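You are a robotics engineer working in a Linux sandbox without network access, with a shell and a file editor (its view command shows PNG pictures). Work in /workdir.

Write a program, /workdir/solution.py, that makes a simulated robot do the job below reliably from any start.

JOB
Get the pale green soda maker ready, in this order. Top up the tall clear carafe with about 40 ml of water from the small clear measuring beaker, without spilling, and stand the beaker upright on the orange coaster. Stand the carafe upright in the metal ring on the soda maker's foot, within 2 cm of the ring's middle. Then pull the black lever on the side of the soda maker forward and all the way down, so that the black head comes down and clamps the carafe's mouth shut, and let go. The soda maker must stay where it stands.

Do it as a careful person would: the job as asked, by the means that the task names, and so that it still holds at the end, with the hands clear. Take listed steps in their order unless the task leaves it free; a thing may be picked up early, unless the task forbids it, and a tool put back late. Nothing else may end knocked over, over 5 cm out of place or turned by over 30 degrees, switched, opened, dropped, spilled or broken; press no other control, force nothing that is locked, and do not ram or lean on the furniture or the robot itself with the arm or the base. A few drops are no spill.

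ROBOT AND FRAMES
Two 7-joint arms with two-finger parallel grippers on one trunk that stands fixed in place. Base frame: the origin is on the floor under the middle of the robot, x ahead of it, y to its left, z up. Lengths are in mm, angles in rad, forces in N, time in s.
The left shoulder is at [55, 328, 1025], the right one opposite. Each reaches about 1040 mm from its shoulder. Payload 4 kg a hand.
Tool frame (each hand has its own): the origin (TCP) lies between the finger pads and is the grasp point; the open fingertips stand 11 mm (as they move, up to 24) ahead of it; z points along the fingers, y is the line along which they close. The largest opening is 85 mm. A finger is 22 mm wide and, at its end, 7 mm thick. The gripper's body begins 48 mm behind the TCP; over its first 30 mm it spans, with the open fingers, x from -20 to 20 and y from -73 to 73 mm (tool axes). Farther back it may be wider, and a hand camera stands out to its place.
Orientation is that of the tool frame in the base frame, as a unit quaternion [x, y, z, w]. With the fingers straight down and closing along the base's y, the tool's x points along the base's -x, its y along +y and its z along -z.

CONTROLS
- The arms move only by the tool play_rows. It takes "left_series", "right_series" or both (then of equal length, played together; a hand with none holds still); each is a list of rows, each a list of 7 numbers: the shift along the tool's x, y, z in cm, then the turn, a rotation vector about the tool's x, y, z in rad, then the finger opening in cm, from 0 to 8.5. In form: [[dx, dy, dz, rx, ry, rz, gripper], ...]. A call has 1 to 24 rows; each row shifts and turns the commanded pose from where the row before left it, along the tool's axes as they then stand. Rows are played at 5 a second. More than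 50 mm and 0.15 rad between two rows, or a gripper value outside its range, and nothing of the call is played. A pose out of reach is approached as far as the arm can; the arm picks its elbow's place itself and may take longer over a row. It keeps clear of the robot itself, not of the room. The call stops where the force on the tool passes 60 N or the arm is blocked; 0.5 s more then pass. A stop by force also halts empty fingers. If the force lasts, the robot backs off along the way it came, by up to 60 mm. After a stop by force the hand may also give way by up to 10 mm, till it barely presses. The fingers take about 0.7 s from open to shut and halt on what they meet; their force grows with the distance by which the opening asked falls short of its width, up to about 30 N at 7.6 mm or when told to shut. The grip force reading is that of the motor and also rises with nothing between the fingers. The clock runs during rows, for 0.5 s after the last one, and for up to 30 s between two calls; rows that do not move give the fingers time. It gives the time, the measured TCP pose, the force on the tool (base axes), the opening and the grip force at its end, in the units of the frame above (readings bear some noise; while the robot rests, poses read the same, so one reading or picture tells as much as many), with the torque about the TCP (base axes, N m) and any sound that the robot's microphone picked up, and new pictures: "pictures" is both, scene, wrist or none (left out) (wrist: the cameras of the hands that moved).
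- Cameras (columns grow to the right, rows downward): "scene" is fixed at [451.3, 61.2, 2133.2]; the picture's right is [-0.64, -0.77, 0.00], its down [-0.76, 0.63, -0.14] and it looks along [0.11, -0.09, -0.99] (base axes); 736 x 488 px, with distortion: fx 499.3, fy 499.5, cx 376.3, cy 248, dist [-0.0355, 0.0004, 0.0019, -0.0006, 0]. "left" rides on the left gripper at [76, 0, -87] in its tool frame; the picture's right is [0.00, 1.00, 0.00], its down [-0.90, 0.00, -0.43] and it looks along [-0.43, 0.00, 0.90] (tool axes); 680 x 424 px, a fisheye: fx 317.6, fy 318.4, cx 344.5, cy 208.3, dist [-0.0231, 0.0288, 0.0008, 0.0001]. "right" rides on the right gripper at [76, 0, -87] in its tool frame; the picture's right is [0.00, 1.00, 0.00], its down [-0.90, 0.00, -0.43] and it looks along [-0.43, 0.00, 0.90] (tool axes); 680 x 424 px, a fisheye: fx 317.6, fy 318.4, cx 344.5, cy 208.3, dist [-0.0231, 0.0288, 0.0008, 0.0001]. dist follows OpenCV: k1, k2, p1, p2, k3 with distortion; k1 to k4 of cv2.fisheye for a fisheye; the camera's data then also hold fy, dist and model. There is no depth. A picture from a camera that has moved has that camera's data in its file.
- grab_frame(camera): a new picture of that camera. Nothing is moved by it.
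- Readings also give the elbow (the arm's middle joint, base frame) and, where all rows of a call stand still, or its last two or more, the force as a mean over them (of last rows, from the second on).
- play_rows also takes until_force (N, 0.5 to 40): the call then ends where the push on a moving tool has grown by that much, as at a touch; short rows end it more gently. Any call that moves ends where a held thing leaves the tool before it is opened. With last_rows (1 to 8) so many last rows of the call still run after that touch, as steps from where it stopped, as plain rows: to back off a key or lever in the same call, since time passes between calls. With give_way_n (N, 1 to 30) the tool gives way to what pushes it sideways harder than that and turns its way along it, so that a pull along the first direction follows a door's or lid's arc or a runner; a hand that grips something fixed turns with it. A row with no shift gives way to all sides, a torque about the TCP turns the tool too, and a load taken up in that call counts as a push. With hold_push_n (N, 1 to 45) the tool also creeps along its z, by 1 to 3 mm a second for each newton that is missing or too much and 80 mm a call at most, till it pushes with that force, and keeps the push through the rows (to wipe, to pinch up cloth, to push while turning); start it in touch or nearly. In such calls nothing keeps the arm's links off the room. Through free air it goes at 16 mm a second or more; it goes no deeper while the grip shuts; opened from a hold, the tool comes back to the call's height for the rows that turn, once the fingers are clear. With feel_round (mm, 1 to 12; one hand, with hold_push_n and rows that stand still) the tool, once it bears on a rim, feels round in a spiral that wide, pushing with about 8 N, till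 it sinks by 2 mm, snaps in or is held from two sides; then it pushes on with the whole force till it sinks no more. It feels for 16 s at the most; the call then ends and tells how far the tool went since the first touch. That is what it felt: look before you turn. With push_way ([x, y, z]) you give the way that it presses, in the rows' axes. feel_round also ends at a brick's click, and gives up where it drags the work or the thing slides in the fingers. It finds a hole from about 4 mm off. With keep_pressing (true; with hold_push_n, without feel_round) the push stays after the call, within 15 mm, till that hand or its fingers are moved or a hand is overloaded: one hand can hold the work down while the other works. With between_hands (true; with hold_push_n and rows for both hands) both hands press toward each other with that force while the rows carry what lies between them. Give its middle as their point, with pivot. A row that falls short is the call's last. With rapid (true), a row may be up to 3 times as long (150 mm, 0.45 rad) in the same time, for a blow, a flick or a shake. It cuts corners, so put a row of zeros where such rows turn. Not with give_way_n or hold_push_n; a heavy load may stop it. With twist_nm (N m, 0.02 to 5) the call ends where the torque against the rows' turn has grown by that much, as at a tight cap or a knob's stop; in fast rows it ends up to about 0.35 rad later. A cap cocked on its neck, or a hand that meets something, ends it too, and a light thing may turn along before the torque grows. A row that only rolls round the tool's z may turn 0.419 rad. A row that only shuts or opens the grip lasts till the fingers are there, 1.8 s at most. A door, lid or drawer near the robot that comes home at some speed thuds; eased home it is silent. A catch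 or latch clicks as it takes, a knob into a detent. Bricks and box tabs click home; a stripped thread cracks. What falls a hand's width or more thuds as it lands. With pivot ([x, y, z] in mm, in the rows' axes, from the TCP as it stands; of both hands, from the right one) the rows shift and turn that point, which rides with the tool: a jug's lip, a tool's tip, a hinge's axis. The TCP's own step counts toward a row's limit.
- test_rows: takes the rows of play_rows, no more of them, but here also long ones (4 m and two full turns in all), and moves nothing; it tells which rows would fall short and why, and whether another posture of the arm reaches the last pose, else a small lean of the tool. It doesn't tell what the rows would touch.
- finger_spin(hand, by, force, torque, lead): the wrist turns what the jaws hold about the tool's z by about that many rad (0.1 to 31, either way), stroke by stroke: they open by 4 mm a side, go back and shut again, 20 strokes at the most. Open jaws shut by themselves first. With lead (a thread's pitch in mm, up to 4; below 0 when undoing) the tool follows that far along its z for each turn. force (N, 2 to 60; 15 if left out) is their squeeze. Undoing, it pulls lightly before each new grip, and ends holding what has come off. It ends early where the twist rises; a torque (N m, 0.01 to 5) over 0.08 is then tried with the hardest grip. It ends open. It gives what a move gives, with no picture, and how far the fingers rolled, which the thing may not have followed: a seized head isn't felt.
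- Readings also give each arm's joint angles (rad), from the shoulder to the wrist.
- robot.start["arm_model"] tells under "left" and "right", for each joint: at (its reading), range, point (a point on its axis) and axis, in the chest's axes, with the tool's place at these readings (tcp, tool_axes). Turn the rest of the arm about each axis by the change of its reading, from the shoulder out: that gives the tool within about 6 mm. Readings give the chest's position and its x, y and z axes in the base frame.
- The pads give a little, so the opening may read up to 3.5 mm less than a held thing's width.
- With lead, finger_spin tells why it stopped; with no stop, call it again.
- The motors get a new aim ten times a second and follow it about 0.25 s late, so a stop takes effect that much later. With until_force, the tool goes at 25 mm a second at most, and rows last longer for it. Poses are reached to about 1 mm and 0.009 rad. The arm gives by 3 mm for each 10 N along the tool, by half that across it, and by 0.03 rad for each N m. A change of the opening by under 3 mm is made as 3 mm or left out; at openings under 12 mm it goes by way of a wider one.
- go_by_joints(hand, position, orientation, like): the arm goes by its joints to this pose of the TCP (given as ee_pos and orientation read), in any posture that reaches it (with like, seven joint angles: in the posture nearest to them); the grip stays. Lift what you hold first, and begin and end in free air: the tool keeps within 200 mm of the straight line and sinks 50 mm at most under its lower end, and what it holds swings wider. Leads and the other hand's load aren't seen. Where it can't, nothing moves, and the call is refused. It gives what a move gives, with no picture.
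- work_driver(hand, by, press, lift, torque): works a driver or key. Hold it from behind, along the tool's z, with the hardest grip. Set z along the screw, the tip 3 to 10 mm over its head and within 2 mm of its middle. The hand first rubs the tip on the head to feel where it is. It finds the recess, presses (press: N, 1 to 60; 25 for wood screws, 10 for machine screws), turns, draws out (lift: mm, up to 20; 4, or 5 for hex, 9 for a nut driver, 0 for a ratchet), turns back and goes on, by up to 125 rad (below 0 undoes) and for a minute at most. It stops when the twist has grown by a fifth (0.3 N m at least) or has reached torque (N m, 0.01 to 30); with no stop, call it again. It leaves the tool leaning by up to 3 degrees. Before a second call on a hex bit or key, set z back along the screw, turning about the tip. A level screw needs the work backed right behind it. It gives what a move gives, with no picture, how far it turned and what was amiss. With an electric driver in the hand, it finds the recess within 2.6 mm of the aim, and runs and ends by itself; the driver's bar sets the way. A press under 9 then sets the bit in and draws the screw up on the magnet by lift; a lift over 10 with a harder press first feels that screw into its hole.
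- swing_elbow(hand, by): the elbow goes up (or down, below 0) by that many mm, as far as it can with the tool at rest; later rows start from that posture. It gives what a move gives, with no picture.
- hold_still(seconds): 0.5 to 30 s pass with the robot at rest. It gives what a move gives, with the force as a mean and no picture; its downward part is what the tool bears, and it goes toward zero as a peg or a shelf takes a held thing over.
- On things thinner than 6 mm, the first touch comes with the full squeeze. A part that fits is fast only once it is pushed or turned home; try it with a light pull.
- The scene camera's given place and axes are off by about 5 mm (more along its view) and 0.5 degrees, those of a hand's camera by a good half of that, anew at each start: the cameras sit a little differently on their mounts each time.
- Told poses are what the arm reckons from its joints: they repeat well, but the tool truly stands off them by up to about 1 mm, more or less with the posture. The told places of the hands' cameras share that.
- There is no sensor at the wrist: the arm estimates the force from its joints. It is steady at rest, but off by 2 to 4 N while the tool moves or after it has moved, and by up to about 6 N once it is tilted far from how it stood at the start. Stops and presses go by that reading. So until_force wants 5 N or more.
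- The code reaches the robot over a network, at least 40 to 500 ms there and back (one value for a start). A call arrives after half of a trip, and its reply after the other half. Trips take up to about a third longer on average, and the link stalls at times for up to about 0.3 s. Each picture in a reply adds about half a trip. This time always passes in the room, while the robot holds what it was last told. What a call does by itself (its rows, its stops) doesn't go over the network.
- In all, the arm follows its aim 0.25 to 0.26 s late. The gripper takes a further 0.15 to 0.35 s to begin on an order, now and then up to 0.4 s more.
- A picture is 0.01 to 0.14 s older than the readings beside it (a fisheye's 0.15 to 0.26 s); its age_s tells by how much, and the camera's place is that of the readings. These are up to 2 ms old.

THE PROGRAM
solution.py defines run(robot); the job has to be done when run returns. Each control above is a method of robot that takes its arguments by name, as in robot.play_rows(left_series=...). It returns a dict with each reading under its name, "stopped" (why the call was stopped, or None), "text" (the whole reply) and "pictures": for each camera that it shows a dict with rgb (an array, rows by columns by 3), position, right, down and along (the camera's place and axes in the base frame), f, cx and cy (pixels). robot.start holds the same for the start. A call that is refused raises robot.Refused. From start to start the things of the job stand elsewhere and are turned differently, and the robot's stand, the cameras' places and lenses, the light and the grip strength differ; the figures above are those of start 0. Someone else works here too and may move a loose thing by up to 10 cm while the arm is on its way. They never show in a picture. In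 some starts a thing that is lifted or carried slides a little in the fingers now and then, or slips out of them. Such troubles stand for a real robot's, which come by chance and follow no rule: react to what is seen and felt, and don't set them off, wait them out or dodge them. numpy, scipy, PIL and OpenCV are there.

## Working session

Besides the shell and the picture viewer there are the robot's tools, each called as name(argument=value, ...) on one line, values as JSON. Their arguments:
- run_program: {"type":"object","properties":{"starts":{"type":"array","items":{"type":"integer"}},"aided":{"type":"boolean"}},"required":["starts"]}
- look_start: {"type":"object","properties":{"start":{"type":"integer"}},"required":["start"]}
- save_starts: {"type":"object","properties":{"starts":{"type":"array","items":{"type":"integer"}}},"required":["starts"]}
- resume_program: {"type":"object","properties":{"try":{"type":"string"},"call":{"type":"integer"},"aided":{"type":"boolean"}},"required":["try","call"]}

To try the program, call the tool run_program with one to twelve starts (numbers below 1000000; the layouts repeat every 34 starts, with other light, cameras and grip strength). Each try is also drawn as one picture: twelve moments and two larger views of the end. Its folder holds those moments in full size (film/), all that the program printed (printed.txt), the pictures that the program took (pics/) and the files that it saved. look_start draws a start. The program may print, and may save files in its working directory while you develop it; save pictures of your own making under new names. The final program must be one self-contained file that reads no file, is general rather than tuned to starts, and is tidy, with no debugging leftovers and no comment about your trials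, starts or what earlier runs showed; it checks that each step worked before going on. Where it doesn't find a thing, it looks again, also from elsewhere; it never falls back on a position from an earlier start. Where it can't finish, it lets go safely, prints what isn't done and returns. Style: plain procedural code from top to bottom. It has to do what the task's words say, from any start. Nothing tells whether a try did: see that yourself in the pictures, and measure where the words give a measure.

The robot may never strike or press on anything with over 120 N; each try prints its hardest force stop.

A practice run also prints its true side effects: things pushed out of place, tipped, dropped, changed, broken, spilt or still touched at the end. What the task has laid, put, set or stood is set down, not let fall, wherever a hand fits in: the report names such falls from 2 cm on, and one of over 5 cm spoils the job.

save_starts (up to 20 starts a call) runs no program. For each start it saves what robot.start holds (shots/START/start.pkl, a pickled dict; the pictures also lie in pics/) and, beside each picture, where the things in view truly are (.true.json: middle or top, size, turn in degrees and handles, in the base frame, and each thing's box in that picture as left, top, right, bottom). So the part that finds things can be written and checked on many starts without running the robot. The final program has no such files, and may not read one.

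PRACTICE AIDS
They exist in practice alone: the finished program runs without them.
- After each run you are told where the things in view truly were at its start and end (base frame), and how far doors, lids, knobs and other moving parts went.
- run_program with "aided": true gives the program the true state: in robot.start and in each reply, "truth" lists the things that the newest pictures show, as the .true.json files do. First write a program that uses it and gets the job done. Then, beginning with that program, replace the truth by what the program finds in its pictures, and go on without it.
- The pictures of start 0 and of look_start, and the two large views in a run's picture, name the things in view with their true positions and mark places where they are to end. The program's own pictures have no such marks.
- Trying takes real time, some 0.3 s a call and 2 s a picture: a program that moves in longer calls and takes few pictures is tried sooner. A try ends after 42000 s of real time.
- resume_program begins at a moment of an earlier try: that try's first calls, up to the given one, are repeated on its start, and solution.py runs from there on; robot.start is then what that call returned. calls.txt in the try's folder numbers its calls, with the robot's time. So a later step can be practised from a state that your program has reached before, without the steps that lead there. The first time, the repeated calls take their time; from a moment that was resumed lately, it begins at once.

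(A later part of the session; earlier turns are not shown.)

```bash
cd /workdir && cat src/p2_vision.py | head -420
```

```text
# ---------------------------------------------------------------- outlines

def edge(points, radius=0.0, near_side=False):
    """The pieces of a line as pairs of (x, y, z, radius, near_side).

    With a radius, the line is the middle of something round, whose edge shows to one side of it.
    With near_side, it runs round an upright wall and shows only where that faces the camera.
    """
    points = np.c_[points, np.broadcast_to(radius, len(points)), np.full(len(points), near_side)]
    along = np.r_[0, np.cumsum(np.linalg.norm(np.diff(points[:, :3], axis=0), axis=1))]
    even = np.stack([np.interp(np.linspace(0, along[-1], int(along[-1] / 3) + 2), along, part) for part in points.T], -1)
    return np.stack([even[:-1], even[1:]], 1)


def tube(points, radius):
    return np.r_[edge(points, radius), edge(points, -np.array(radius))]


def arc(radius, z, start=0, end=360, x=0, y=0):
    return circle(radius, z, 200, start * DEG, end * DEG) + [x, y, 0]


def sides(profile, x=0.0):
    """The outline of an upright round thing, from pairs of height and radius."""
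    return tube([[x, 0, z] for z, _ in profile], [radius for _, radius in profile])


LEVER = tube([[0, 0, 30], [0, 0, 88]], 6.3)
HEAD = np.r_[sides([(264, 30.8), (279, 30.8)]), edge(arc(31, 263.2), 0, True), edge(arc(31, 278.4), 0, True),
             edge(arc(30, 281.5)), edge(arc(12, 298), 0, True)]
# What looks the same from all round, and what shows how a thing is turned.
ROUND = {
    'beaker': np.r_[edge(arc(24, 70, 40, 320)), edge(arc(26, 70, 40, 320)), sides([(4, 26), (70, 26)]), edge(arc(26, 1), 0, True)],
    'carafe': np.r_[edge(arc(25.2, 194)), edge(arc(28.1, 194)), edge(arc(39.2, 5), 0, True),
                    sides([(6, 39.2), (122, 39.2), (145, 34), (165, 27.5), (192, 27.8)])],
    'coaster': edge(arc(44.8, 3.4), -3.4),
    'maker': np.r_[tube(arc(47, 20.3), 4.6), sides([(264, 30.8), (279, 30.8)])],
}
TURNED = {
    'beaker': np.r_[tube([[-x, 0, z] for x, z in ((27, 60), (48, 60), (56, 56), (59, 48), (59, 28), (52, 19), (27, 17))], 5.5),
                    tube([[19.2, -16, 70], [30, -4, 70], [31.6, 0, 70], [30, 4, 70], [19.2, 16, 70]], 0.9)],
    'maker': np.r_[sides([(30, 43.5), (250, 43.5)], 107), LEVER + [*LEVER_PIVOT, 0, 0],
                   edge(np.r_[[[100, 51.5, 9]], arc(30, 9, 90, 180, -28, 21.5),
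                              arc(30, 9, 180, 270, -28, -21.5), [[100, -51.5, 9]]], -11.6)],
}
FINGERS = np.concatenate([edge(np.array(line) * [1, side, 1]) for side in (1, -1) for line in (
    [[10.5, 44.4, -26], [10.5, 44.4, 10.5]], [[10.5, 49.6, -26], [10.5, 49.6, 10.5]], [[10.5, 44.4, -26], [10.5, 49.6, -26]],
    [[10.5, 43, 10.5], [10.5, 49.6, 10.5]], [[10.5, 42.5, 10.5], [-10.7, 42.5, 10.5]], [[-10.7, 42.5, 10.5], [-10.7, 42.5, -26]])])


def outline(name):
    return np.r_[ROUND[name], TURNED[name]] if name in TURNED else ROUND[name]


# ---------------------------------------------------------------- pictures

def project(view, points):
    """The pixels at which points appear."""
    x, y, z = np.moveaxis((points - view.pose[:3, 3]) @ view.pose[:3, :3], -1, 0)
    k = view.lens['dist']
    if view.lens['model'] == 'fisheye':
        off_axis = np.hypot(x, y) + 1e-9
        angle = np.minimum(np.arctan2(off_axis, z), 1.6)
        scale = angle * np.polyval([k[3], k[2], k[1], k[0], 1], angle ** 2) / off_axis
        u, v = x * scale, y * scale
    else:
        x, y = x / z, y / z
        square = x * x + y * y
        scale = np.polyval([k[4], k[1], k[0], 1], square) + 2 * (k[2] * y + k[3] * x)
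        u, v = x * scale + k[3] * square, y * scale + k[2] * square
    return np.stack([view.lens['cx'] + view.lens['f'] * u, view.lens['cy'] + view.lens['fy'] * v], -1)


def sample(image, pixels):
    """The values of an image at these pixels, and zero outside it."""
    flat = pixels.reshape(-1, 2).astype(np.float32)
    table = np.resize(flat, (len(flat) // 1024 + 1, 1024, 2))
    values = cv2.remap(image, table, None, cv2.INTER_LINEAR)
    return values.reshape(-1, *image.shape[2:])[:len(flat)].reshape(pixels.shape[:-1] + image.shape[2:])


def nudge(change):
    """The pose for a small shift and turn."""
    return frame(change[:3], turn(change[3:6]))


def covered(view, bodies):
    """The part of a picture that these convex bodies, each given as points, cover."""
    mask = np.zeros(view.grey.shape, np.uint8)
    for points in bodies:
        ahead = points[(points - view.pose[:3, 3]) @ view.pose[:3, 2] > 5]
        if len(ahead):
            cv2.fillConvexPoly(mask, cv2.convexHull(np.int32(project(view, ahead))), 1)
    return mask > 0


def robot_parts(hand, seen_by):
    """The parts of a hand and its arm that a camera may see."""
    half = S.now[hand + '_finger_gap'] / 2
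    finger = [box_points(-12, 12, half - 1, half + 10, -34, 26 - half ** 2 / 140),
              box_points(-20, 20, half - 8, half + 31, -60, -13 - half ** 2 / 140), box_points(-22, 22, 0, 72, -90, -56)]
    if hand == seen_by:
        return [carry(tool(hand), part * [1, side, 1]) for part in finger for side in (1, -1)]
    ball = np.r_[circle(65, 0, 8), circle(42, 50, 6), circle(42, -50, 6)]
    return [carry(tool(hand), hand_points(2 * half))] + [ball + point for point in arm_points(hand, joints(hand))]


def look(*cameras):
    """New views from these cameras, with the robot at rest."""
    wait(0.5)
    return [view_of(camera, S.robot.grab_frame(camera=camera)['pictures'][camera]) for camera in cameras]


def view_of(camera, picture):
    """A picture with its camera's pose, the part not hidden by the robot, and how the edges in it run."""
    told = frame(picture['position'], np.transpose([picture['right'], picture['down'], picture['along']]))
    view = SimpleNamespace(camera=camera, lens=picture, told=told, pose=told @ nudge(S.mount[camera]),
                           rgb=np.float32(picture['rgb']), grey=np.float32(picture['rgb']).mean(2))
    view.left, view.tool = tool('left'), tool('right' if camera == 'right' else 'left')
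    rows, columns = np.indices(view.grey.shape)
    in_lens = np.hypot(columns - picture['cx'], rows - picture['cy']) < picture['f'] * 1.07
    view.clear = in_lens & ~covered(view, robot_parts('left', camera) + robot_parts('right', camera))
    down, across = np.gradient(cv2.GaussianBlur(view.grey, None, 0.8))
    strength = cv2.GaussianBlur(across ** 2 + down ** 2, None, 2.5) + 2.0 ** 2
    view.edges = np.dstack([across ** 2 - down ** 2, 2 * across * down]) / strength[..., None]
    return view


def trace(view, pieces, pose):
    """The pixel in the middle of each piece of an outline, the way across it there, and its length in pixels.

    The pose may be a stack of poses.
    """
    points = pieces[..., :3] @ np.swapaxes(pose[..., None, :3, :3], -1, -2) + pose[..., None, None, :3, 3]
    along, radius = points[..., 1:, :] - points[..., :1, :], pieces[..., 3:4]
    size = np.linalg.norm(along, axis=-1, keepdims=True)
    along, flare = along / size, np.diff(radius, axis=-2) / size
    rise = ((view.pose[:3, 3] - points) * along).sum(-1, keepdims=True)
    to_eye = view.pose[:3, 3] - points - rise * along
    away = np.linalg.norm(to_eye, axis=-1, keepdims=True)
    toward = np.clip((radius + flare * rise) / away, -1, 1)
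    aside = np.cross(to_eye, along)
    ends = project(view, points + radius / away * (toward * to_eye + np.sqrt(1 - toward ** 2) * aside))
    shown = pieces[:, 0, 4] * (aside[..., 0, :] * pose[..., None, :3, 2]).sum(-1) >= 0
    run = ends[..., 1, :] - ends[..., 0, :]
    length = np.linalg.norm(run, axis=-1) + 1e-9
    return ends.mean(-2), run[..., ::-1] * [-1, 1] / length[..., None], length * shown


def edge_along(edges, pixels, across):
    """How strongly an edge runs through each pixel at right angles to across."""
    field, x, y = sample(edges, pixels), across[..., 0], across[..., 1]
    return field[..., 0] * (x * x - y * y) + field[..., 1] * 2 * x * y


def in_sight(view, pieces, pixels):
    return sample(np.float32(view.clear | (pieces is FINGERS)), pixels)


def match(views, pieces, poses, blur=1.0):
    """For each pose, the mean edge strength along the outline, and the share of the outline that is in sight."""
    total, seen, whole = 0, 0, 0
    for view in views:
        pixels, across, length = trace(view, pieces, poses)
        weight = length * in_sight(view, pieces, pixels)
        total += (weight * edge_along(cv2.GaussianBlur(view.edges, None, blur), pixels, across)).sum(-1)
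        seen, whole = seen + weight.sum(-1), whole + length.sum(-1)
    return total / (seen + 0.15 * whole), seen / whole


def settle(scene, spreads, reaches=(3, 2, 1.5, 1, 1)):
    """The changes, expected within these spreads, that lay outlines best on the edges in the pictures.

    scene(changes) lists a view, the pieces of an outline and their pose for everything that is to match.
    """
    spreads = np.array(spreads, float)
    found, offsets = np.zeros(len(spreads)), np.linspace(-3, 3, 25)
    for reach in reaches:
        parts = scene(found * spreads)
        traces = [trace(*part) for part in parts]
        across = np.concatenate([part[1] for part in traces])
        pixels = np.concatenate([part[0] for part in traces])
        slopes = np.transpose([((np.concatenate([trace(*part)[0] for part in scene((found + step) * spreads)]) - pixels)
                                * across).sum(1) * 100 for step in np.eye(len(found)) / 100])
        edges = np.concatenate([edge_along(view.edges, middle[:, None] + reach * offsets[:, None] * way[:, None], way[:, None])
                                for (view, _, _), (middle, way, _) in zip(parts, traces)]).clip(0) ** 2
        lengths = np.concatenate([length * in_sight(view, pieces, middle)
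                                  for (view, pieces, _), (middle, _, length) in zip(parts, traces)])
        change = np.zeros(len(found))
        for _ in range(10):
            near = edges * np.exp(-0.5 * (offsets - slopes @ change[:, None] / reach) ** 2)
            share = lengths / 40 / (near.sum(1) + 2) / reach ** 2
            change = np.linalg.solve((slopes.T * share * near.sum(1)) @ slopes + np.eye(len(found)),
                                     slopes.T @ (share * (near @ offsets) * reach) - found)
        found += change
    return found * spreads


# ---------------------------------------------------------------- finding things

def shifted(pose, change):
    """A standing pose, moved along the counter and turned."""
    return frame([*change[:2], 0]) @ pose @ frame(rotation=turn(change[2] * UP))


def orange_share(views, pose):
    red, green, blue = np.concatenate([sample(view.rgb, project(view, carry(pose, circle(35, 6)))) for view in views]).T
    return np.mean((red > 1.5 * green) & (green > 1.3 * blue))


def fit(name, views, pose):
    """The standing pose near this one that fits the pictures best, and how well it does."""
    if name in TURNED:
        turns = pose @ np.array([standing(0, 0, yaw, 0) for yaw in np.arange(0, 360, 2) * DEG])
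        pose = turns[match(views, TURNED[name], turns, 2)[0].argmax()]
    pose = shifted(pose, settle(lambda change: [(view, outline(name), shifted(pose, change)) for view in views], [3, 3, 0.05]))
    return pose, match(views, outline(name), pose)[0] * (name != 'coaster' or orange_share(views, pose) > 0.1)


def search(name, views, middle, reach):
    """The best fit of a thing within reach of a place."""
    offsets = np.arange(-reach, reach + 1, 5.0)
    poses = np.tile(frame(middle), (len(offsets), len(offsets), 1, 1))
    poses[..., 0, 3] += offsets[:, None]
    poses[..., 1, 3] += offsets
    poses[..., 2, 3] = ground(name, poses[..., 3])
    scores = np.concatenate([match(views, ROUND[name][::5], rows, 2)[0] for rows in np.array_split(poses, reach // 20)])
    scores *= poses[..., 0, 3] > S.front
    peaks = (scores == ndimage.maximum_filter(scores, 5))
    likely = poses[peaks][np.argsort(-scores[peaks])[:8]]
    fits = [fit(name, views, pose) for pose in likely]
    S.dbg = fits
    return max(fits, key=lambda found: found[1])


def unmasked(views):
    """The views with the robot's parts left in, since what is held shows between them."""
    return [SimpleNamespace(**{**vars(view), 'clear': np.ones_like(view.clear)}) for view in views]


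def fit_held(views):
    """How the held thing sits between the fingers, and how well that fits."""
    views, hand, pieces, shifts = unmasked(views), views[0].left, outline(S.held), np.arange(-18, 19, 1.5)
    grid = np.moveaxis(np.meshgrid(shifts, shifts, np.arange(-16, 17, 4) * DEG), 0, -1)
    slips = np.array([nudge([x, 0, z, 0, swing, 0]) for x, z, swing in grid.reshape(-1, 3)])
    scores = np.reshape([match(views, pieces[::2], hand @ part @ S.in_hand, 1.5)[0] for part in np.split(slips, 5)], grid.shape[:3])
    scores -= np.linalg.norm(grid / [300, 300, 2.5], axis=-1)
    peaks = np.flatnonzero(scores == ndimage.maximum_filter(scores, 3))
    fits = []
    for slip in [np.eye(4), *slips[peaks[np.argsort(-scores.flat[peaks])[:5]]]]:
        slip = nudge(settle(lambda change: [(view, pieces, hand @ nudge(change) @ slip @ S.in_hand) for view in views],
                            [1.5, 0.7, 1.5, 0.01, 0.015 * len(views), 0.015], (2, 1.5, 1, 1))) @ slip
        doubt = np.linalg.norm(np.r_[slip[:3, 3] / 300, slip[0, 2] / 2.5])
        fits.append((slip @ S.in_hand, match(views, pieces, hand @ slip @ S.in_hand)[0] - doubt))
    return max(fits, key=lambda found: found[1])


def find_mount(views):
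    """Finds from the open fingers roughly how a hand's camera sits on its mount."""
    shifts = np.array([frame(shift) for shift in np.indices((19, 19, 19)).reshape(3, -1).T - 9.0])
    scores = sum(match([view], FINGERS, view.told @ np.linalg.inv(view.told @ shifts) @ view.tool, 1.5)[0]
                 for view in views)
    S.mount[views[0].camera] = np.r_[shifts[scores.argmax(), :3, 3], 0, 0, 0]
    for view in views:
        view.pose = view.told @ shifts[scores.argmax()]


def calibrate(views):
    """Finds how the hands' cameras sit on their mounts, together with the places of the things found so far."""
    def scene(change):
        for view in views:
            view.pose = view.told @ nudge(S.mount[view.camera] + change[:12].reshape(2, 6)[int(view.camera == 'right')])
        return [(view, FINGERS, view.tool) for view in views] + [
            (view, outline(name), shifted(pose, change[12 + 3 * k:]))
            for view in views for k, (name, pose) in enumerate(S.at.items())]

    change = settle(scene, [2, 2, 2, 0.006, 0.006, 0.006] * 2 + [5, 5, 0.05] * len(S.at), (4, 3, 2, 1.5, 1, 1, 1))
    scene(change)
    S.at = {name: shifted(pose, change[12 + 3 * k:]) for k, (name, pose) in enumerate(S.at.items())}
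    S.mount.update(left=S.mount['left'] + change[:6], right=S.mount['right'] + change[6:12])


# ---------------------------------------------------------------- the other things on the counter

def bare_counter(view, points):
    """What a view shows of these points on the counter.

    Returns where it shows bare counter, where it shows anything but the robot and the things of the job,
    and where it shows the beaker or the carafe with nothing before it, how far away that is.
    """
    pixels = project(view, points)
    clear = sample(np.float32(view.clear), pixels) > 0.99
    behind = {}
    for name, pose in S.at.items():
        bodies = [carry(pose, np.r_[circle(radius + 3, bottom), circle(radius + 3, top)] + [x, y, 0])
                  for x, y, radius, bottom, top in SOLIDS[name]]
        behind[name] = sample(np.float32(covered(view, bodies)), pixels) > 0.01
    seen = clear & ~np.any(list(behind.values()), 0)
    colour = sample(cv2.GaussianBlur(view.rgb, None, 1), pixels)
    between = seen & np.any([np.linalg.norm(points - pose[:3, 3], axis=-1) < 130 for pose in S.at.values()], 0)
    ratio = (colour + 12) / (np.median(colour[between], 0) + 12)
    glass = np.max([behind[name] * np.float32(apart(S.at[name], view.pose)) for name in ('beaker', 'carafe')], 0)
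    return (seen & (ratio.mean(-1) < 1.9) & (ratio.max(-1) < 1.3 * ratio.min(-1)), seen,
            glass * (clear & (ratio.mean(-1) < 3)))


def map_counter(views):
    """Maps how far each point is from the other things: what lies before bare counter or glass in a picture is air.

    Dark appliances pass for counter, so what stands at the back is taken to be a tall block that reaches to the wall.
    What ends the counter at a side is taken to stand out before it, and cupboards to hang over its back.
    """
    cells, (x, y, z) = np.moveaxis(MAP_GRID, 0, -1), MAP_GRID
    plan = np.dstack([*(MAP_CORNER[:2, None, None] + np.indices(np.multiply(MAP_SIZE[:2], 4)) * MAP_CELL / 4)])
    bare, seen, glass = map(np.array, zip(*[bare_counter(view, np.insert(plan, 2, COUNTER, -1)) for view in views]))
    counter = ndimage.binary_opening((bare.sum(0) >= 2) & (bare.sum(0) > 0.35 * seen.sum(0)), iterations=2)
    parts = ndimage.label(counter)[0]
    counter = parts == np.bincount(parts[counter]).argmax()
    air = np.zeros(MAP_SIZE, bool)
    for view, depth, taken in zip(views, np.where(bare & counter, 2000, glass), seen & ~bare):
        depth *= ndimage.distance_transform_edt(~taken) * MAP_CELL / 4 > (18 if view.camera == 'scene' else 8)
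        eye, depth = view.pose[:3, 3], ndimage.minimum_filter(depth, 2)
        for level in range(MAP_SIZE[2]):
            out = cells[:, :, level, :2] - eye[:2]
            behind = eye[:2] + out * (eye[2] - COUNTER) / max(eye[2] - z[0, 0, level], 1)
            air[..., level] |= sample(depth, (behind - MAP_CORNER[:2])[..., ::-1] * 4 / MAP_CELL) > np.linalg.norm(out, axis=-1)

    S.front = front = np.percentile(plan[counter.argmax(0)[counter.sum(0) > 40], 0, 0], 25)
    air |= x < front + 15
    for name, pose in S.at.items():
        around = np.linalg.norm(cells[:, :, 0] - pose[:3, 3], axis=-1) < 200
        air[around, :30] |= gap_to(name, pose, cells[around, :30].reshape(-1, 3)).reshape(-1, 30) < 12
    full = np.zeros(MAP_SIZE, bool)
    full[..., 0] = ndimage.binary_opening(~air[..., 0], np.ones((4, 4)), border_value=1)
    for level in range(1, MAP_SIZE[2]):
        full[..., level] = ~air[..., level] & ndimage.maximum_filter(full[..., level - 1], 3 if level < 10 else 1)
    appliances = (full & (x > front + 260) & (x < front + 420))[..., :12].any((0, 2), keepdims=True)
    full |= ndimage.maximum_filter(appliances, 3) & (x > front + 220) | (x > front + 280) & (z > COUNTER + 500)
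    walls = (full & (x < front + 60) & (z > COUNTER + 450)).any((0, 2), keepdims=True)
    full |= ndimage.maximum_filter(walls, 3) & (x > front - 140)
    set_map(full)
    S.counter_places = cells[::2, ::2, 0][((x > front + 60) & (x < front + 260))[::2, ::2, 0]] - 5 * UP
    S.dbg = bare, seen, counter, full


# ---------------------------------------------------------------- the water and the lever

def water_level(views):
    """The height of the water in the held beaker, from views of its side; zero where no water shows."""
    heights, scores = np.arange(10, 62, 0.1), 0
    for view in unmasked(views):
        pose = view.left @ S.in_hand
        line = edge(arc(24.3, 0), 0, True)
        line[..., 2] = -(line[..., :2] @ pose[2, :2]) / pose[2, 2]
        scores += match([view], line, pose @ np.array([frame(height * UP) for height in heights]))[0] / len(views)
    S.dbg = heights, scores
    return heights[scores.argmax()] if scores.max() > 0.12 else 0.0


def lever_angle(views):
    """How far the lever is down, as it and the head that it drives show."""
    angles = np.arange(0, 88) * DEG
    levers = S.at['maker'] @ np.array([frame(LEVER_PIVOT, turn([0, -angle, 0])) for angle in angles])
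    heads = np.array([raised(S.at['maker'], -HEAD_TRAVEL * np.sin(1.06 * angle)) for angle in angles])
    return angles[(match(views, LEVER, levers)[0] + match(views, HEAD, heads)[0]).argmax()]


# ---------------------------------------------------------------- looking round

LOOKOUTS = [('left', (380, 130, 1330), (660, 70, 950)), ('left', (520, 190, 1340), (640, 130, 910)),
            ('left', (470, 450, 1330), (640, 130, 930)), ('left', (355, 330, 1335), (640, 80, 950)),
            ('right', (400, -70, 1300), (660, 30, 980)), ('right', (520, -90, 1340), (640, -20, 910)),
            ('right', (355, -270, 1335), (640, 20, 950))]
PARKED = looking(*LOOKOUTS[-1][1:])
LEAST_SCORE = {'maker': 0.4, 'coaster': 0.5, 'carafe': 0.35, 'beaker': 0.3}


def survey(attempt):
    """Finds the things of the job from the lookouts, which differ a little at each attempt.

    The first time that all are found, it also calibrates the cameras and maps the counter.
    """
    views = []
    for hand, eye, target in LOOKOUTS:
        if hand == 'right' or not S.held:
            try:
                way = route(hand, looking(eye + min(attempt, 1) * 35 * heading(2.4 * attempt), target))
            except Trouble:
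                continue
            for q in way:
                hop(hand, q)
            views += look(hand)
    if not views:
        raise Trouble('no lookout can be reached')
    first = not len(S.counter_places)
    for hand in {view.camera for view in views if first}:
        find_mount([view for view in views if view.camera == hand])
    for name in LEAST_SCORE:
        if name != S.held:
            pose, score = search(name, views, [660, 40, COUNTER], 350)
            log('survey', name, pose, score, [found[1] for found in S.dbg])
            if score < LEAST_SCORE[name]:
                raise Trouble(f'the {name} was not found')
            S.at[name] = pose
            if first and name in ('coaster', 'beaker'):
                calibrate(views)
    if first:
        map_counter(views + [S.first_view] + look('scene'))


def apart(a, b):
    return np.linalg.norm(a[:2, 3] - b[:2, 3])


def check_things(wanted):
    """Places the wanted thing exactly, and checks that no other has been moved; returns the hands' views.

    The others may be hidden, so each of them gives rise to one more survey at the most.
```

```bash
cd /workdir && sed -n 414,460p src/p2_vision.py; cat src/p3_steps.py
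```

```text
    return np.linalg.norm(a[:2, 3] - b[:2, 3])


def check_things(wanted):
    """Places the wanted thing exactly, and checks that no other has been moved; returns the hands' views.

    The others may be hidden, so each of them gives rise to one more survey at the most.
    """
    views = look('left', 'right')
    for name, before in S.at.items():
        if name == wanted or name != S.held and name not in S.doubted:
            pose, score = fit(name, views, before)
            log('check', name + '*' * (name == wanted), pose, score, [])
            if score < LEAST_SCORE[name] + 0.1:
                other, other_score = search(name, views, before[:3, 3], 125)
                log('search', name + '*' * (name == wanted), other, other_score, [found[1] for found in S.dbg])
                if other_score > score + 0.15:
                    pose, score = other, other_score
            if score > LEAST_SCORE[name] + 0.15 * (name != wanted) and apart(pose, before) > 10:
                S.at[name] = pose
                S.doubted.add(name)
                raise Trouble(f'the {name} has been moved')
            if name == wanted:
                if score < LEAST_SCORE[name] or name in TURNED and np.linalg.norm(turn_between(pose, before)) > 0.3:
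                    raise Trouble(f'the {name} is not seen as it stood')
                S.at[name] = pose
    return views


def check_grip(views):
    """Finds how the held thing now sits between the fingers."""
    in_hand, score = fit_held(views)
    log('held', S.held, in_hand, score, [])
    if score > 0.25:
        S.in_hand = in_hand


# ---------------------------------------------------------------- taking and setting down

def clear_ways(hand, ways, body, without=()):
    """The numbers of those ways, lists of tool poses, that are clear and in reach.

    The roomiest come first, and of about equally roomy ones the earliest.
    """
    rooms = [room([way[0]] + [pose for a, b in zip(way, way[1:]) for pose in steps(a, b, 25, 0.25)], body, without)
             for way in ways]
    for number in np.argsort(np.linspace(0, 100, len(ways)) ** 0.5 - np.minimum(rooms, 20)):
        if rooms[number] > LEAST_ROOM and reaches(hand, ways[number]):
            yield number


def best_way(hand, ways, body, without=()):
    return next((ways[number] for number in clear_ways(hand, ways, body, without)), None)


def needed(way):
    if way is None:
        raise Trouble('there is no room for the hand')
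    return way


def watch(target, avoid):
    """Takes the right camera to where it looks down at a point and keeps clear of the left hand."""
    eyes = [target + heading(azimuth * DEG) * reach + UP * height for height in (210, 250, 290)
            for azimuth in (-140, -150, -160) for reach in (250, 290)]
    poses = [looking(eye, target) for eye in eyes] + [PARKED]
    body = hand_points(85)
    taken = spatial.cKDTree(np.concatenate([carry(pose, body) for pose in avoid]))
    ways = [[pose] for pose in poses if taken.query(carry(pose, body))[0].min() > 45]
    travel('right', needed(best_way('right', ways, body))[0])


def way_to_take(name, grips, serves):
    """The way in to the best of these grips that serves for what is to follow, or None."""
    ways = [[stood_off(S.at[name] @ grip), S.at[name] @ grip, raised(S.at[name] @ grip, 40)] for grip in grips]
    for number in clear_ways('left', ways, hand_points(OPENING[name]), [name]):
        if serves(np.linalg.inv(grips[number])):
            return ways[number]
    return None


def take(name, grips, serves):
    """Looks at a thing from close by, grips it and lifts it a little."""
    way = needed(way_to_take(name, grips, serves))
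    grip = np.linalg.inv(S.at[name]) @ way[1]
    set_fingers('left', min(OPENING.values()))
    travel('left', way[0])
    set_fingers('left', OPENING[name])
    check_things(name)
    slide('left', raised(stood_off(S.at[name] @ grip), -8))
    free = slide('left', S.at[name] @ grip, 6, until_force=8)
    if not free:
        S.map[map_cells(carry(tool('left'), hand_points(OPENING[name])))] -= 25
    if not (free and 45 < set_fingers('left', 0) < 60):
        set_fingers('left', OPENING[name])
        slide('left', stood_off(S.aim['left']))
        raise Trouble(f'the {name} could not be gripped')
    S.held, S.in_hand = name, np.linalg.inv(grip)
    slide('left', raised(S.aim['left'], 25), 7)
    check_grip(look('left'))


def lift(*heights):
    """Lifts what is held straight up, to the first of these heights over the counter that the arm reaches."""
    for height in heights:
        rise = COUNTER + height - held_pose()[2, 3]
        pose = raised(S.aim['left'], rise)
        if rise > 0 and reaches('left', [S.aim['left'], pose]) and room([pose], laden(S.held, S.in_hand)) > LEAST_ROOM:
            slide('left', pose, 14)
            return


def ways_to_put(in_hand, place, azimuths, lead, height):
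    """For each azimuth of the hand, its way to stand a thing on a place: ahead and above, over it, down and away."""
    upright = np.linalg.inv(in_hand)
    ways = []
    for azimuth in azimuths:
        down = standing(*place[:2], azimuth * DEG - azimuth_of(upright[:3, 0] + upright[:3, 2]), place[2]) @ upright
        ways.append([frame(-heading(azimuth * DEG) * lead) @ raised(down, height), raised(down, 26), down, stood_off(down)])
    return ways


def let_go():
    """Opens the fingers round what stands, draws the hand back and looks whether the thing has stayed."""
    name = release()
    set_fingers('left', OPENING[name])
    slide('left', stood_off(S.aim['left']), 12)
    check_things(name)


def lower(down):
    """Lowers what is held till it bears; tells by how much it then stands too high."""
    slide('left', raised(down, 12), 6)
    if slide('left', raised(down, -14), 3, until_force=7):
        raise Trouble(f'the {S.held} met nothing to stand on')
    return tool('left')[2, 3] - down[2, 3]


def put_aside(*wishes):
    """Stands what is held on a roomy part of the counter, where the first wish that can be met is met."""
    name, before = S.held, S.at[S.held]
    places = S.counter_places
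    merit = np.minimum(distance(places + 30 * UP), 105) - 0.15 * np.linalg.norm(places - before[:3, 3], axis=1)
    yaws = np.array([180, 0, 155, -25]) * DEG if name == 'beaker' else azimuth_of(held_pose()[:3, 0]) + np.array([0, 0.4, -0.4])
    stands = [standing(*place[:2], yaw) for place in places[np.argsort(-merit)[:50]] for yaw in yaws]
    ways = [[stood_off(down), down] for down in stands @ np.linalg.inv(S.in_hand)]
    numbers = list(clear_ways('left', ways, np.r_[laden(name, S.in_hand), hand_points(OPENING[name])]))
    if not numbers:
        raise Trouble(f'there is no room to set the {name} down')

    def meets(wish, number):
        S.held, S.at[name] = None, stands[number]
        met = wish()
        S.held, S.at[name] = name, before
        return met

    number = next((number for wish in wishes for number in numbers if meets(wish, number)), numbers[0])
    travel('left', ways[number][0])
    check_grip(check_things(None))
    down = stands[number] @ np.linalg.inv(S.in_hand)
    slide('left', raised(down, 25))
    lower(down)
    let_go()


def back_off():
    """Takes the left hand up or back from the things, and then opens it or takes its load out of the view."""
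    here, body = S.aim['left'], laden(S.held, S.in_hand) if S.held else hand_points(S.now['left_finger_gap'])
    ends = [raised(drawn_back(here, back), up) for back, up in ((0, 110), (50, 70), (0, 50), (120, 0))]
    slide('left', (best_way('left', [steps(here, end, 25) for end in ends], body, ['beaker', 'carafe']) or [here])[-1])
    if not S.held:
        return set_fingers('left', 85)
    ways = [way[:1] for height in (160, 120) for x in (540, 480)
            for way in ways_to_put(S.in_hand, [x, 330, COUNTER], (0, -20, -40, -60), 0, height)]
    travel('left', (best_way('left', ways, body) or [S.aim['left']])[0])


# ---------------------------------------------------------------- the job

def beaker_grips(pitches):
    """Grips across the beaker's top, the squarest first; only steep fingers fit in close to spout and handle."""
    return [pointing([0, 0, BEAKER_TOP - 21], (side + offset) * DEG, pitch * DEG)
            for offset in (0, 14, -14, 28, -28, 40, -40, 52, -52) for pitch in pitches for side in (180, 0)
            if abs(offset) < 30 or abs(pitch - 90) < 15]


def carafe_grips():
    return [pointing([0, 0, NECK], azimuth * DEG - azimuth_of(S.at['carafe'][:3, 0]), 8 * DEG)
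            for azimuth in (-20, -35, -5, -50, -65, 10, -80, -95)]


def pouring(in_hand, style, tilt, above=0.0):
    """The tool pose that holds the tilted beaker with its spout just over the carafe's mouth.

    The style is the azimuth of the stream and the least height of the spout over the mouth.
    """
    azimuth, least = style
    height = CARAFE_TOP + max(least, (21 * np.cos(tilt) - 1) / np.sin(tilt)) + above
    lip = S.at['carafe'][:3, 3] + height * UP - 8 * heading(azimuth)
    beaker = frame(lip, turn(azimuth * UP) @ turn([0, tilt, 0])) @ frame([-SPOUT, 0, -BEAKER_TOP])
    return beaker @ np.linalg.inv(in_hand)


def way_to_pour(in_hand, style):
    return [pouring(in_hand, style, READY_TILT, 40)] + [pouring(in_hand, style, tilt * DEG) for tilt in (30, 45, 60, 80)]


def pouring_style(in_hand):
    """The best style of pouring with this grip, or None."""
    toward_arm = azimuth_of(forward('left', joints('left'))[1][1] - S.at['carafe'][:3, 3])
    beaker = solid_points('beaker')
    body = np.r_[hand_points(54), carry(in_hand, beaker[beaker[:, 0] < -10])]
    for least in (13, 22):
        styles = [(toward_arm + offset * DEG, least) for offset in (0, -15, 15, -30, 30, -45, 45, -60, -75)]
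        for number in clear_ways('left', [way_to_pour(in_hand, style) for style in styles], body, ['beaker']):
            return styles[number]
    return None


def take_beaker(grips, serves):
    """Takes the beaker in a grip that serves, setting it and the carafe aside in turn till there is such a grip."""
    any_grip = beaker_grips([90, 78, 102, 60])

    def ready():
        return way_to_take('beaker', grips, serves) is not None

    def movable():
        return serves(np.linalg.inv(grips[0])) and way_to_take('beaker', any_grip, np.any) is not None

    if S.held == 'beaker' and serves(S.in_hand):
        return
    for _ in range(4):
        moved = S.held
        if S.held:
            put_aside(ready, movable)
        if ready():
            return take('beaker', grips, serves)
        if moved != 'beaker' and movable():
            take('beaker', any_grip, np.any)
        else:
            take('carafe', carafe_grips(), np.any)
    raise Trouble('there is no room to take the beaker')


def gauge():
    """Holds the beaker upright before the right camera and reads the height of the water in it."""
    eye, place = np.array([340.0, 70, 1225]), np.array([470.0, 210, 1185])
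    poses = [frame(place, turn([0, -lean * DEG, 0]) @ turn(yaw * DEG * UP)) @ np.linalg.inv(S.in_hand)
             for lean in (0, 10) for yaw in (-135, -160, -110, 170, -80, 45)]
    travel('left', needed(best_way('left', [[pose, raised(pose, -30)] for pose in poses], laden('beaker', S.in_hand)))[0])
    travel('right', looking(eye, place - 55 * UP))
    views = look('left', 'right')
    check_grip(views)
    for _ in range(2):
        slide('left', raised(S.aim['left'], -15), 5)
        views += look('right')
    level = water_level(views[1:])
    log('LEVEL', level, S.dbg)
    travel('right', PARKED)
    return level


def pour(style, level):
    """Tips the beaker briskly, so that the stream holds together, just as far as leaves this level in it."""
    most = np.interp(level, *np.transpose(TILT_FOR_LEVEL))
    log('POUR', level, most)
    slide('left', pouring(S.in_hand, style, 30 * DEG), 8)
    tilts = np.r_[np.linspace(30, most, 9)[1:], [most] * 5, np.linspace(most, 30, 8)[1:]]
    play('left', [pouring(S.in_hand, style, tilt * DEG) for tilt in tilts])
    slide('left', pouring(S.in_hand, style, READY_TILT, 40), 10)


def top_up():
    if S.poured > ENOUGH_ML:
        return
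    take_beaker(beaker_grips([90, 78, 102]), lambda in_hand: pouring_style(in_hand) is not None)
    lift(CARAFE_TOP + 20, 170, 130, 90, 60)
    for pours in range(4):
        level = gauge()
        if S.first_level is None and level < BEAKER_FLOOR + ENOUGH_ML / ML_PER_MM:
            raise Trouble('the beaker does not show enough water')
        S.first_level = S.first_level or level
        S.poured = (S.first_level - max(level, BEAKER_FLOOR)) * ML_PER_MM
        if S.poured > ENOUGH_ML:
            return
        if pours < 3:
            check_things('carafe')
            style = needed(pouring_style(S.in_hand))
            travel('left', pouring(S.in_hand, style, READY_TILT, 40))
            check_grip(check_things('carafe'))
            pour(style, S.first_level - WANTED_ML / ML_PER_MM - 1.5 * pours)
    raise Trouble('too little water has left the beaker')


def way_to_coaster(in_hand):
    ways = [way for aside in (0, -11, 11) for way in ways_to_put(
        in_hand, S.at['coaster'][:3, 3] + [0, aside, COASTER_TOP], (0, -8, 8, -16, 16, -25, 25, -40), 55, 75)]
    body = np.r_[laden('beaker', in_hand), hand_points(OPENING['beaker'])]
    return best_way('left', ways, body, ['coaster', 'beaker'])


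def way_to_ring(in_hand):
    ways = ways_to_put(in_hand, carry(S.at['maker'], [0, 0, FOOT_TOP]), (-35, -25, -45, -15, -5), 125, 32)
    return best_way('left', ways, hand_points(85), ['carafe'])


def stand_on(base, way_to):
    """Brings what is held over its base, looks, and lowers it till it sits there."""
    check_grip(check_things(base))
    slide('left', needed(way_to(S.in_hand))[1], 10)
    for _ in range(3):
        check_grip(check_things(base))
        over, down = needed(way_to(S.in_hand))[1:3]
        slide('left', over, 5)
        height = lower(down)
        log('TOUCH', height)
        if height < 3.5:
            return let_go()
        slide('left', over, 6)
    raise Trouble(f'the {S.held} does not settle in its place')


def stands_on(name, base, within):
    return S.held != name and apart(S.at[name], S.at[base]) < within


def beaker_to_coaster():
    if not stands_on('beaker', 'coaster', 20):
        take_beaker(beaker_grips([52, 40, 64, 28]), lambda in_hand: way_to_coaster(in_hand) is not None)
        travel('left', needed(way_to_coaster(S.in_hand))[0])
        stand_on('coaster', way_to_coaster)


def centre_carafe():
    """Shifts the carafe that was just let go to the very middle of the ring, as the head fits closely over its mouth."""
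    there, middle = (pointing(carry(S.at[name], [0, 0, height]), azimuth_of(S.aim['left'][:3, 2]), 8 * DEG)
                     for name, height in (('carafe', NECK), ('maker', FOOT_TOP + NECK)))
    if slide('left', there, 6, until_force=8) and 45 < set_fingers('left', 0) < 60:
        play('left', [raised(there, 3), raised(middle, 3), raised(middle, 1), middle])
    set_fingers('left', OPENING['carafe'])
    slide('left', stood_off(S.aim['left']), 12)
    check_things('carafe')


def carafe_to_ring():
    if not stands_on('carafe', 'maker', 8):
        if not S.held:
            take('carafe', carafe_grips(), lambda in_hand: way_to_ring(in_hand) is not None)
            lift(45)
        way = needed(way_to_ring(S.in_hand))
        travel('left', way[0])
        watch(carry(S.at['maker'], [0, 0, 110]), way)
        stand_on('maker', way_to_ring)
        log('MISS', apart(S.at['carafe'], S.at['maker']))
        if not stands_on('carafe', 'maker', 1.2):
            centre_carafe()
            log('MISS', apart(S.at['carafe'], S.at['maker']))


def on_lever(angle):
    """The tool pose that pinches the lever when it has been pulled by this angle.

    The hand turns with the lever as far as the wrist allows, so that the pads do not drag on it.
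    """
    pinched = LEVER_PIVOT + turn([0, -angle, 0]) @ [0, 0, 76]
    return S.at['maker'] @ drawn_back(pointing(pinched, 0, max(20 * DEG - angle, -25 * DEG)), 4)


def clamp():
    travel('left', looking(carry(S.at['maker'], [-190, 130, 380]), carry(S.at['maker'], [0, 0, 220])))
    start = lever_angle(look('left'))
    log('LEVER', start / DEG)
    if start > LEVER_DOWN:
        return
    set_fingers('right', 36)
    travel('right', drawn_back(on_lever(start), 70))
    check_things('maker')
    if slide('right', on_lever(start), 6, until_force=10) and 8 < set_fingers('right', 0) < 20:
        play('right', [on_lever(angle) for angle in np.arange(start, LEVER_DOWN, 2.5 * DEG)])
        play('right', [on_lever(angle) for angle in LEVER_DOWN + np.arange(24) * DEG], until_force=13)
    set_fingers('right', 26)
    slide('right', drawn_back(S.aim['right'], 100), 10)
    end = lever_angle(check_things('maker')[:1])
    log('LEVER', end / DEG)
    if end < LEVER_DOWN:
        raise Trouble('the lever is not all the way down')


def run(robot):
    S.robot, S.now, S.held, S.at = robot, dict(robot.start), None, {}
    S.aim = {hand: tool(hand) for hand in ('left', 'right')}
    S.opening = {'left': 85.0, 'right': 85.0}
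    S.mount = {camera: np.zeros(6) for camera in ('left', 'right', 'scene')}
    S.first_view = view_of('scene', robot.start['pictures']['scene'])
    S.front, S.counter_places, S.doubted = 300, [], set()
    x, y, z = MAP_GRID
    set_map((x > 400) & (z < COUNTER + 200) | (x > 630) | (x > 280) & (y < -460))
    S.poured, S.first_level = 0.0, None

    job = {'top up the carafe': top_up, 'stand the beaker on the coaster': beaker_to_coaster,
           'stand the carafe in the ring': carafe_to_ring, 'pull the lever down': clamp}
    done = 0
    for attempt in range(8):
        try:
            if attempt:
                back_off()
            else:
                for hand, y in (('right', -320), ('left', 320)):
                    hop(hand, posture(hand, pointing([380, y, 1200], 0, 60 * DEG)))
            survey(attempt)
            for done, step in enumerate(job.values()):
                step()
            print(f'Done: about {S.poured:.0f} ml added, beaker on the coaster, carafe clamped in the ring.')
            return
        except (Trouble, robot.Refused) as trouble:
            print('Looking again, because', trouble)
            log('TROUBLE', trouble)

    try:
        if S.held:
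            put_aside()
        back_off()
    except (Trouble, robot.Refused) as trouble:
        print('While letting go:', trouble)
    print('Not done:', ', '.join(list(job)[done:]))
```

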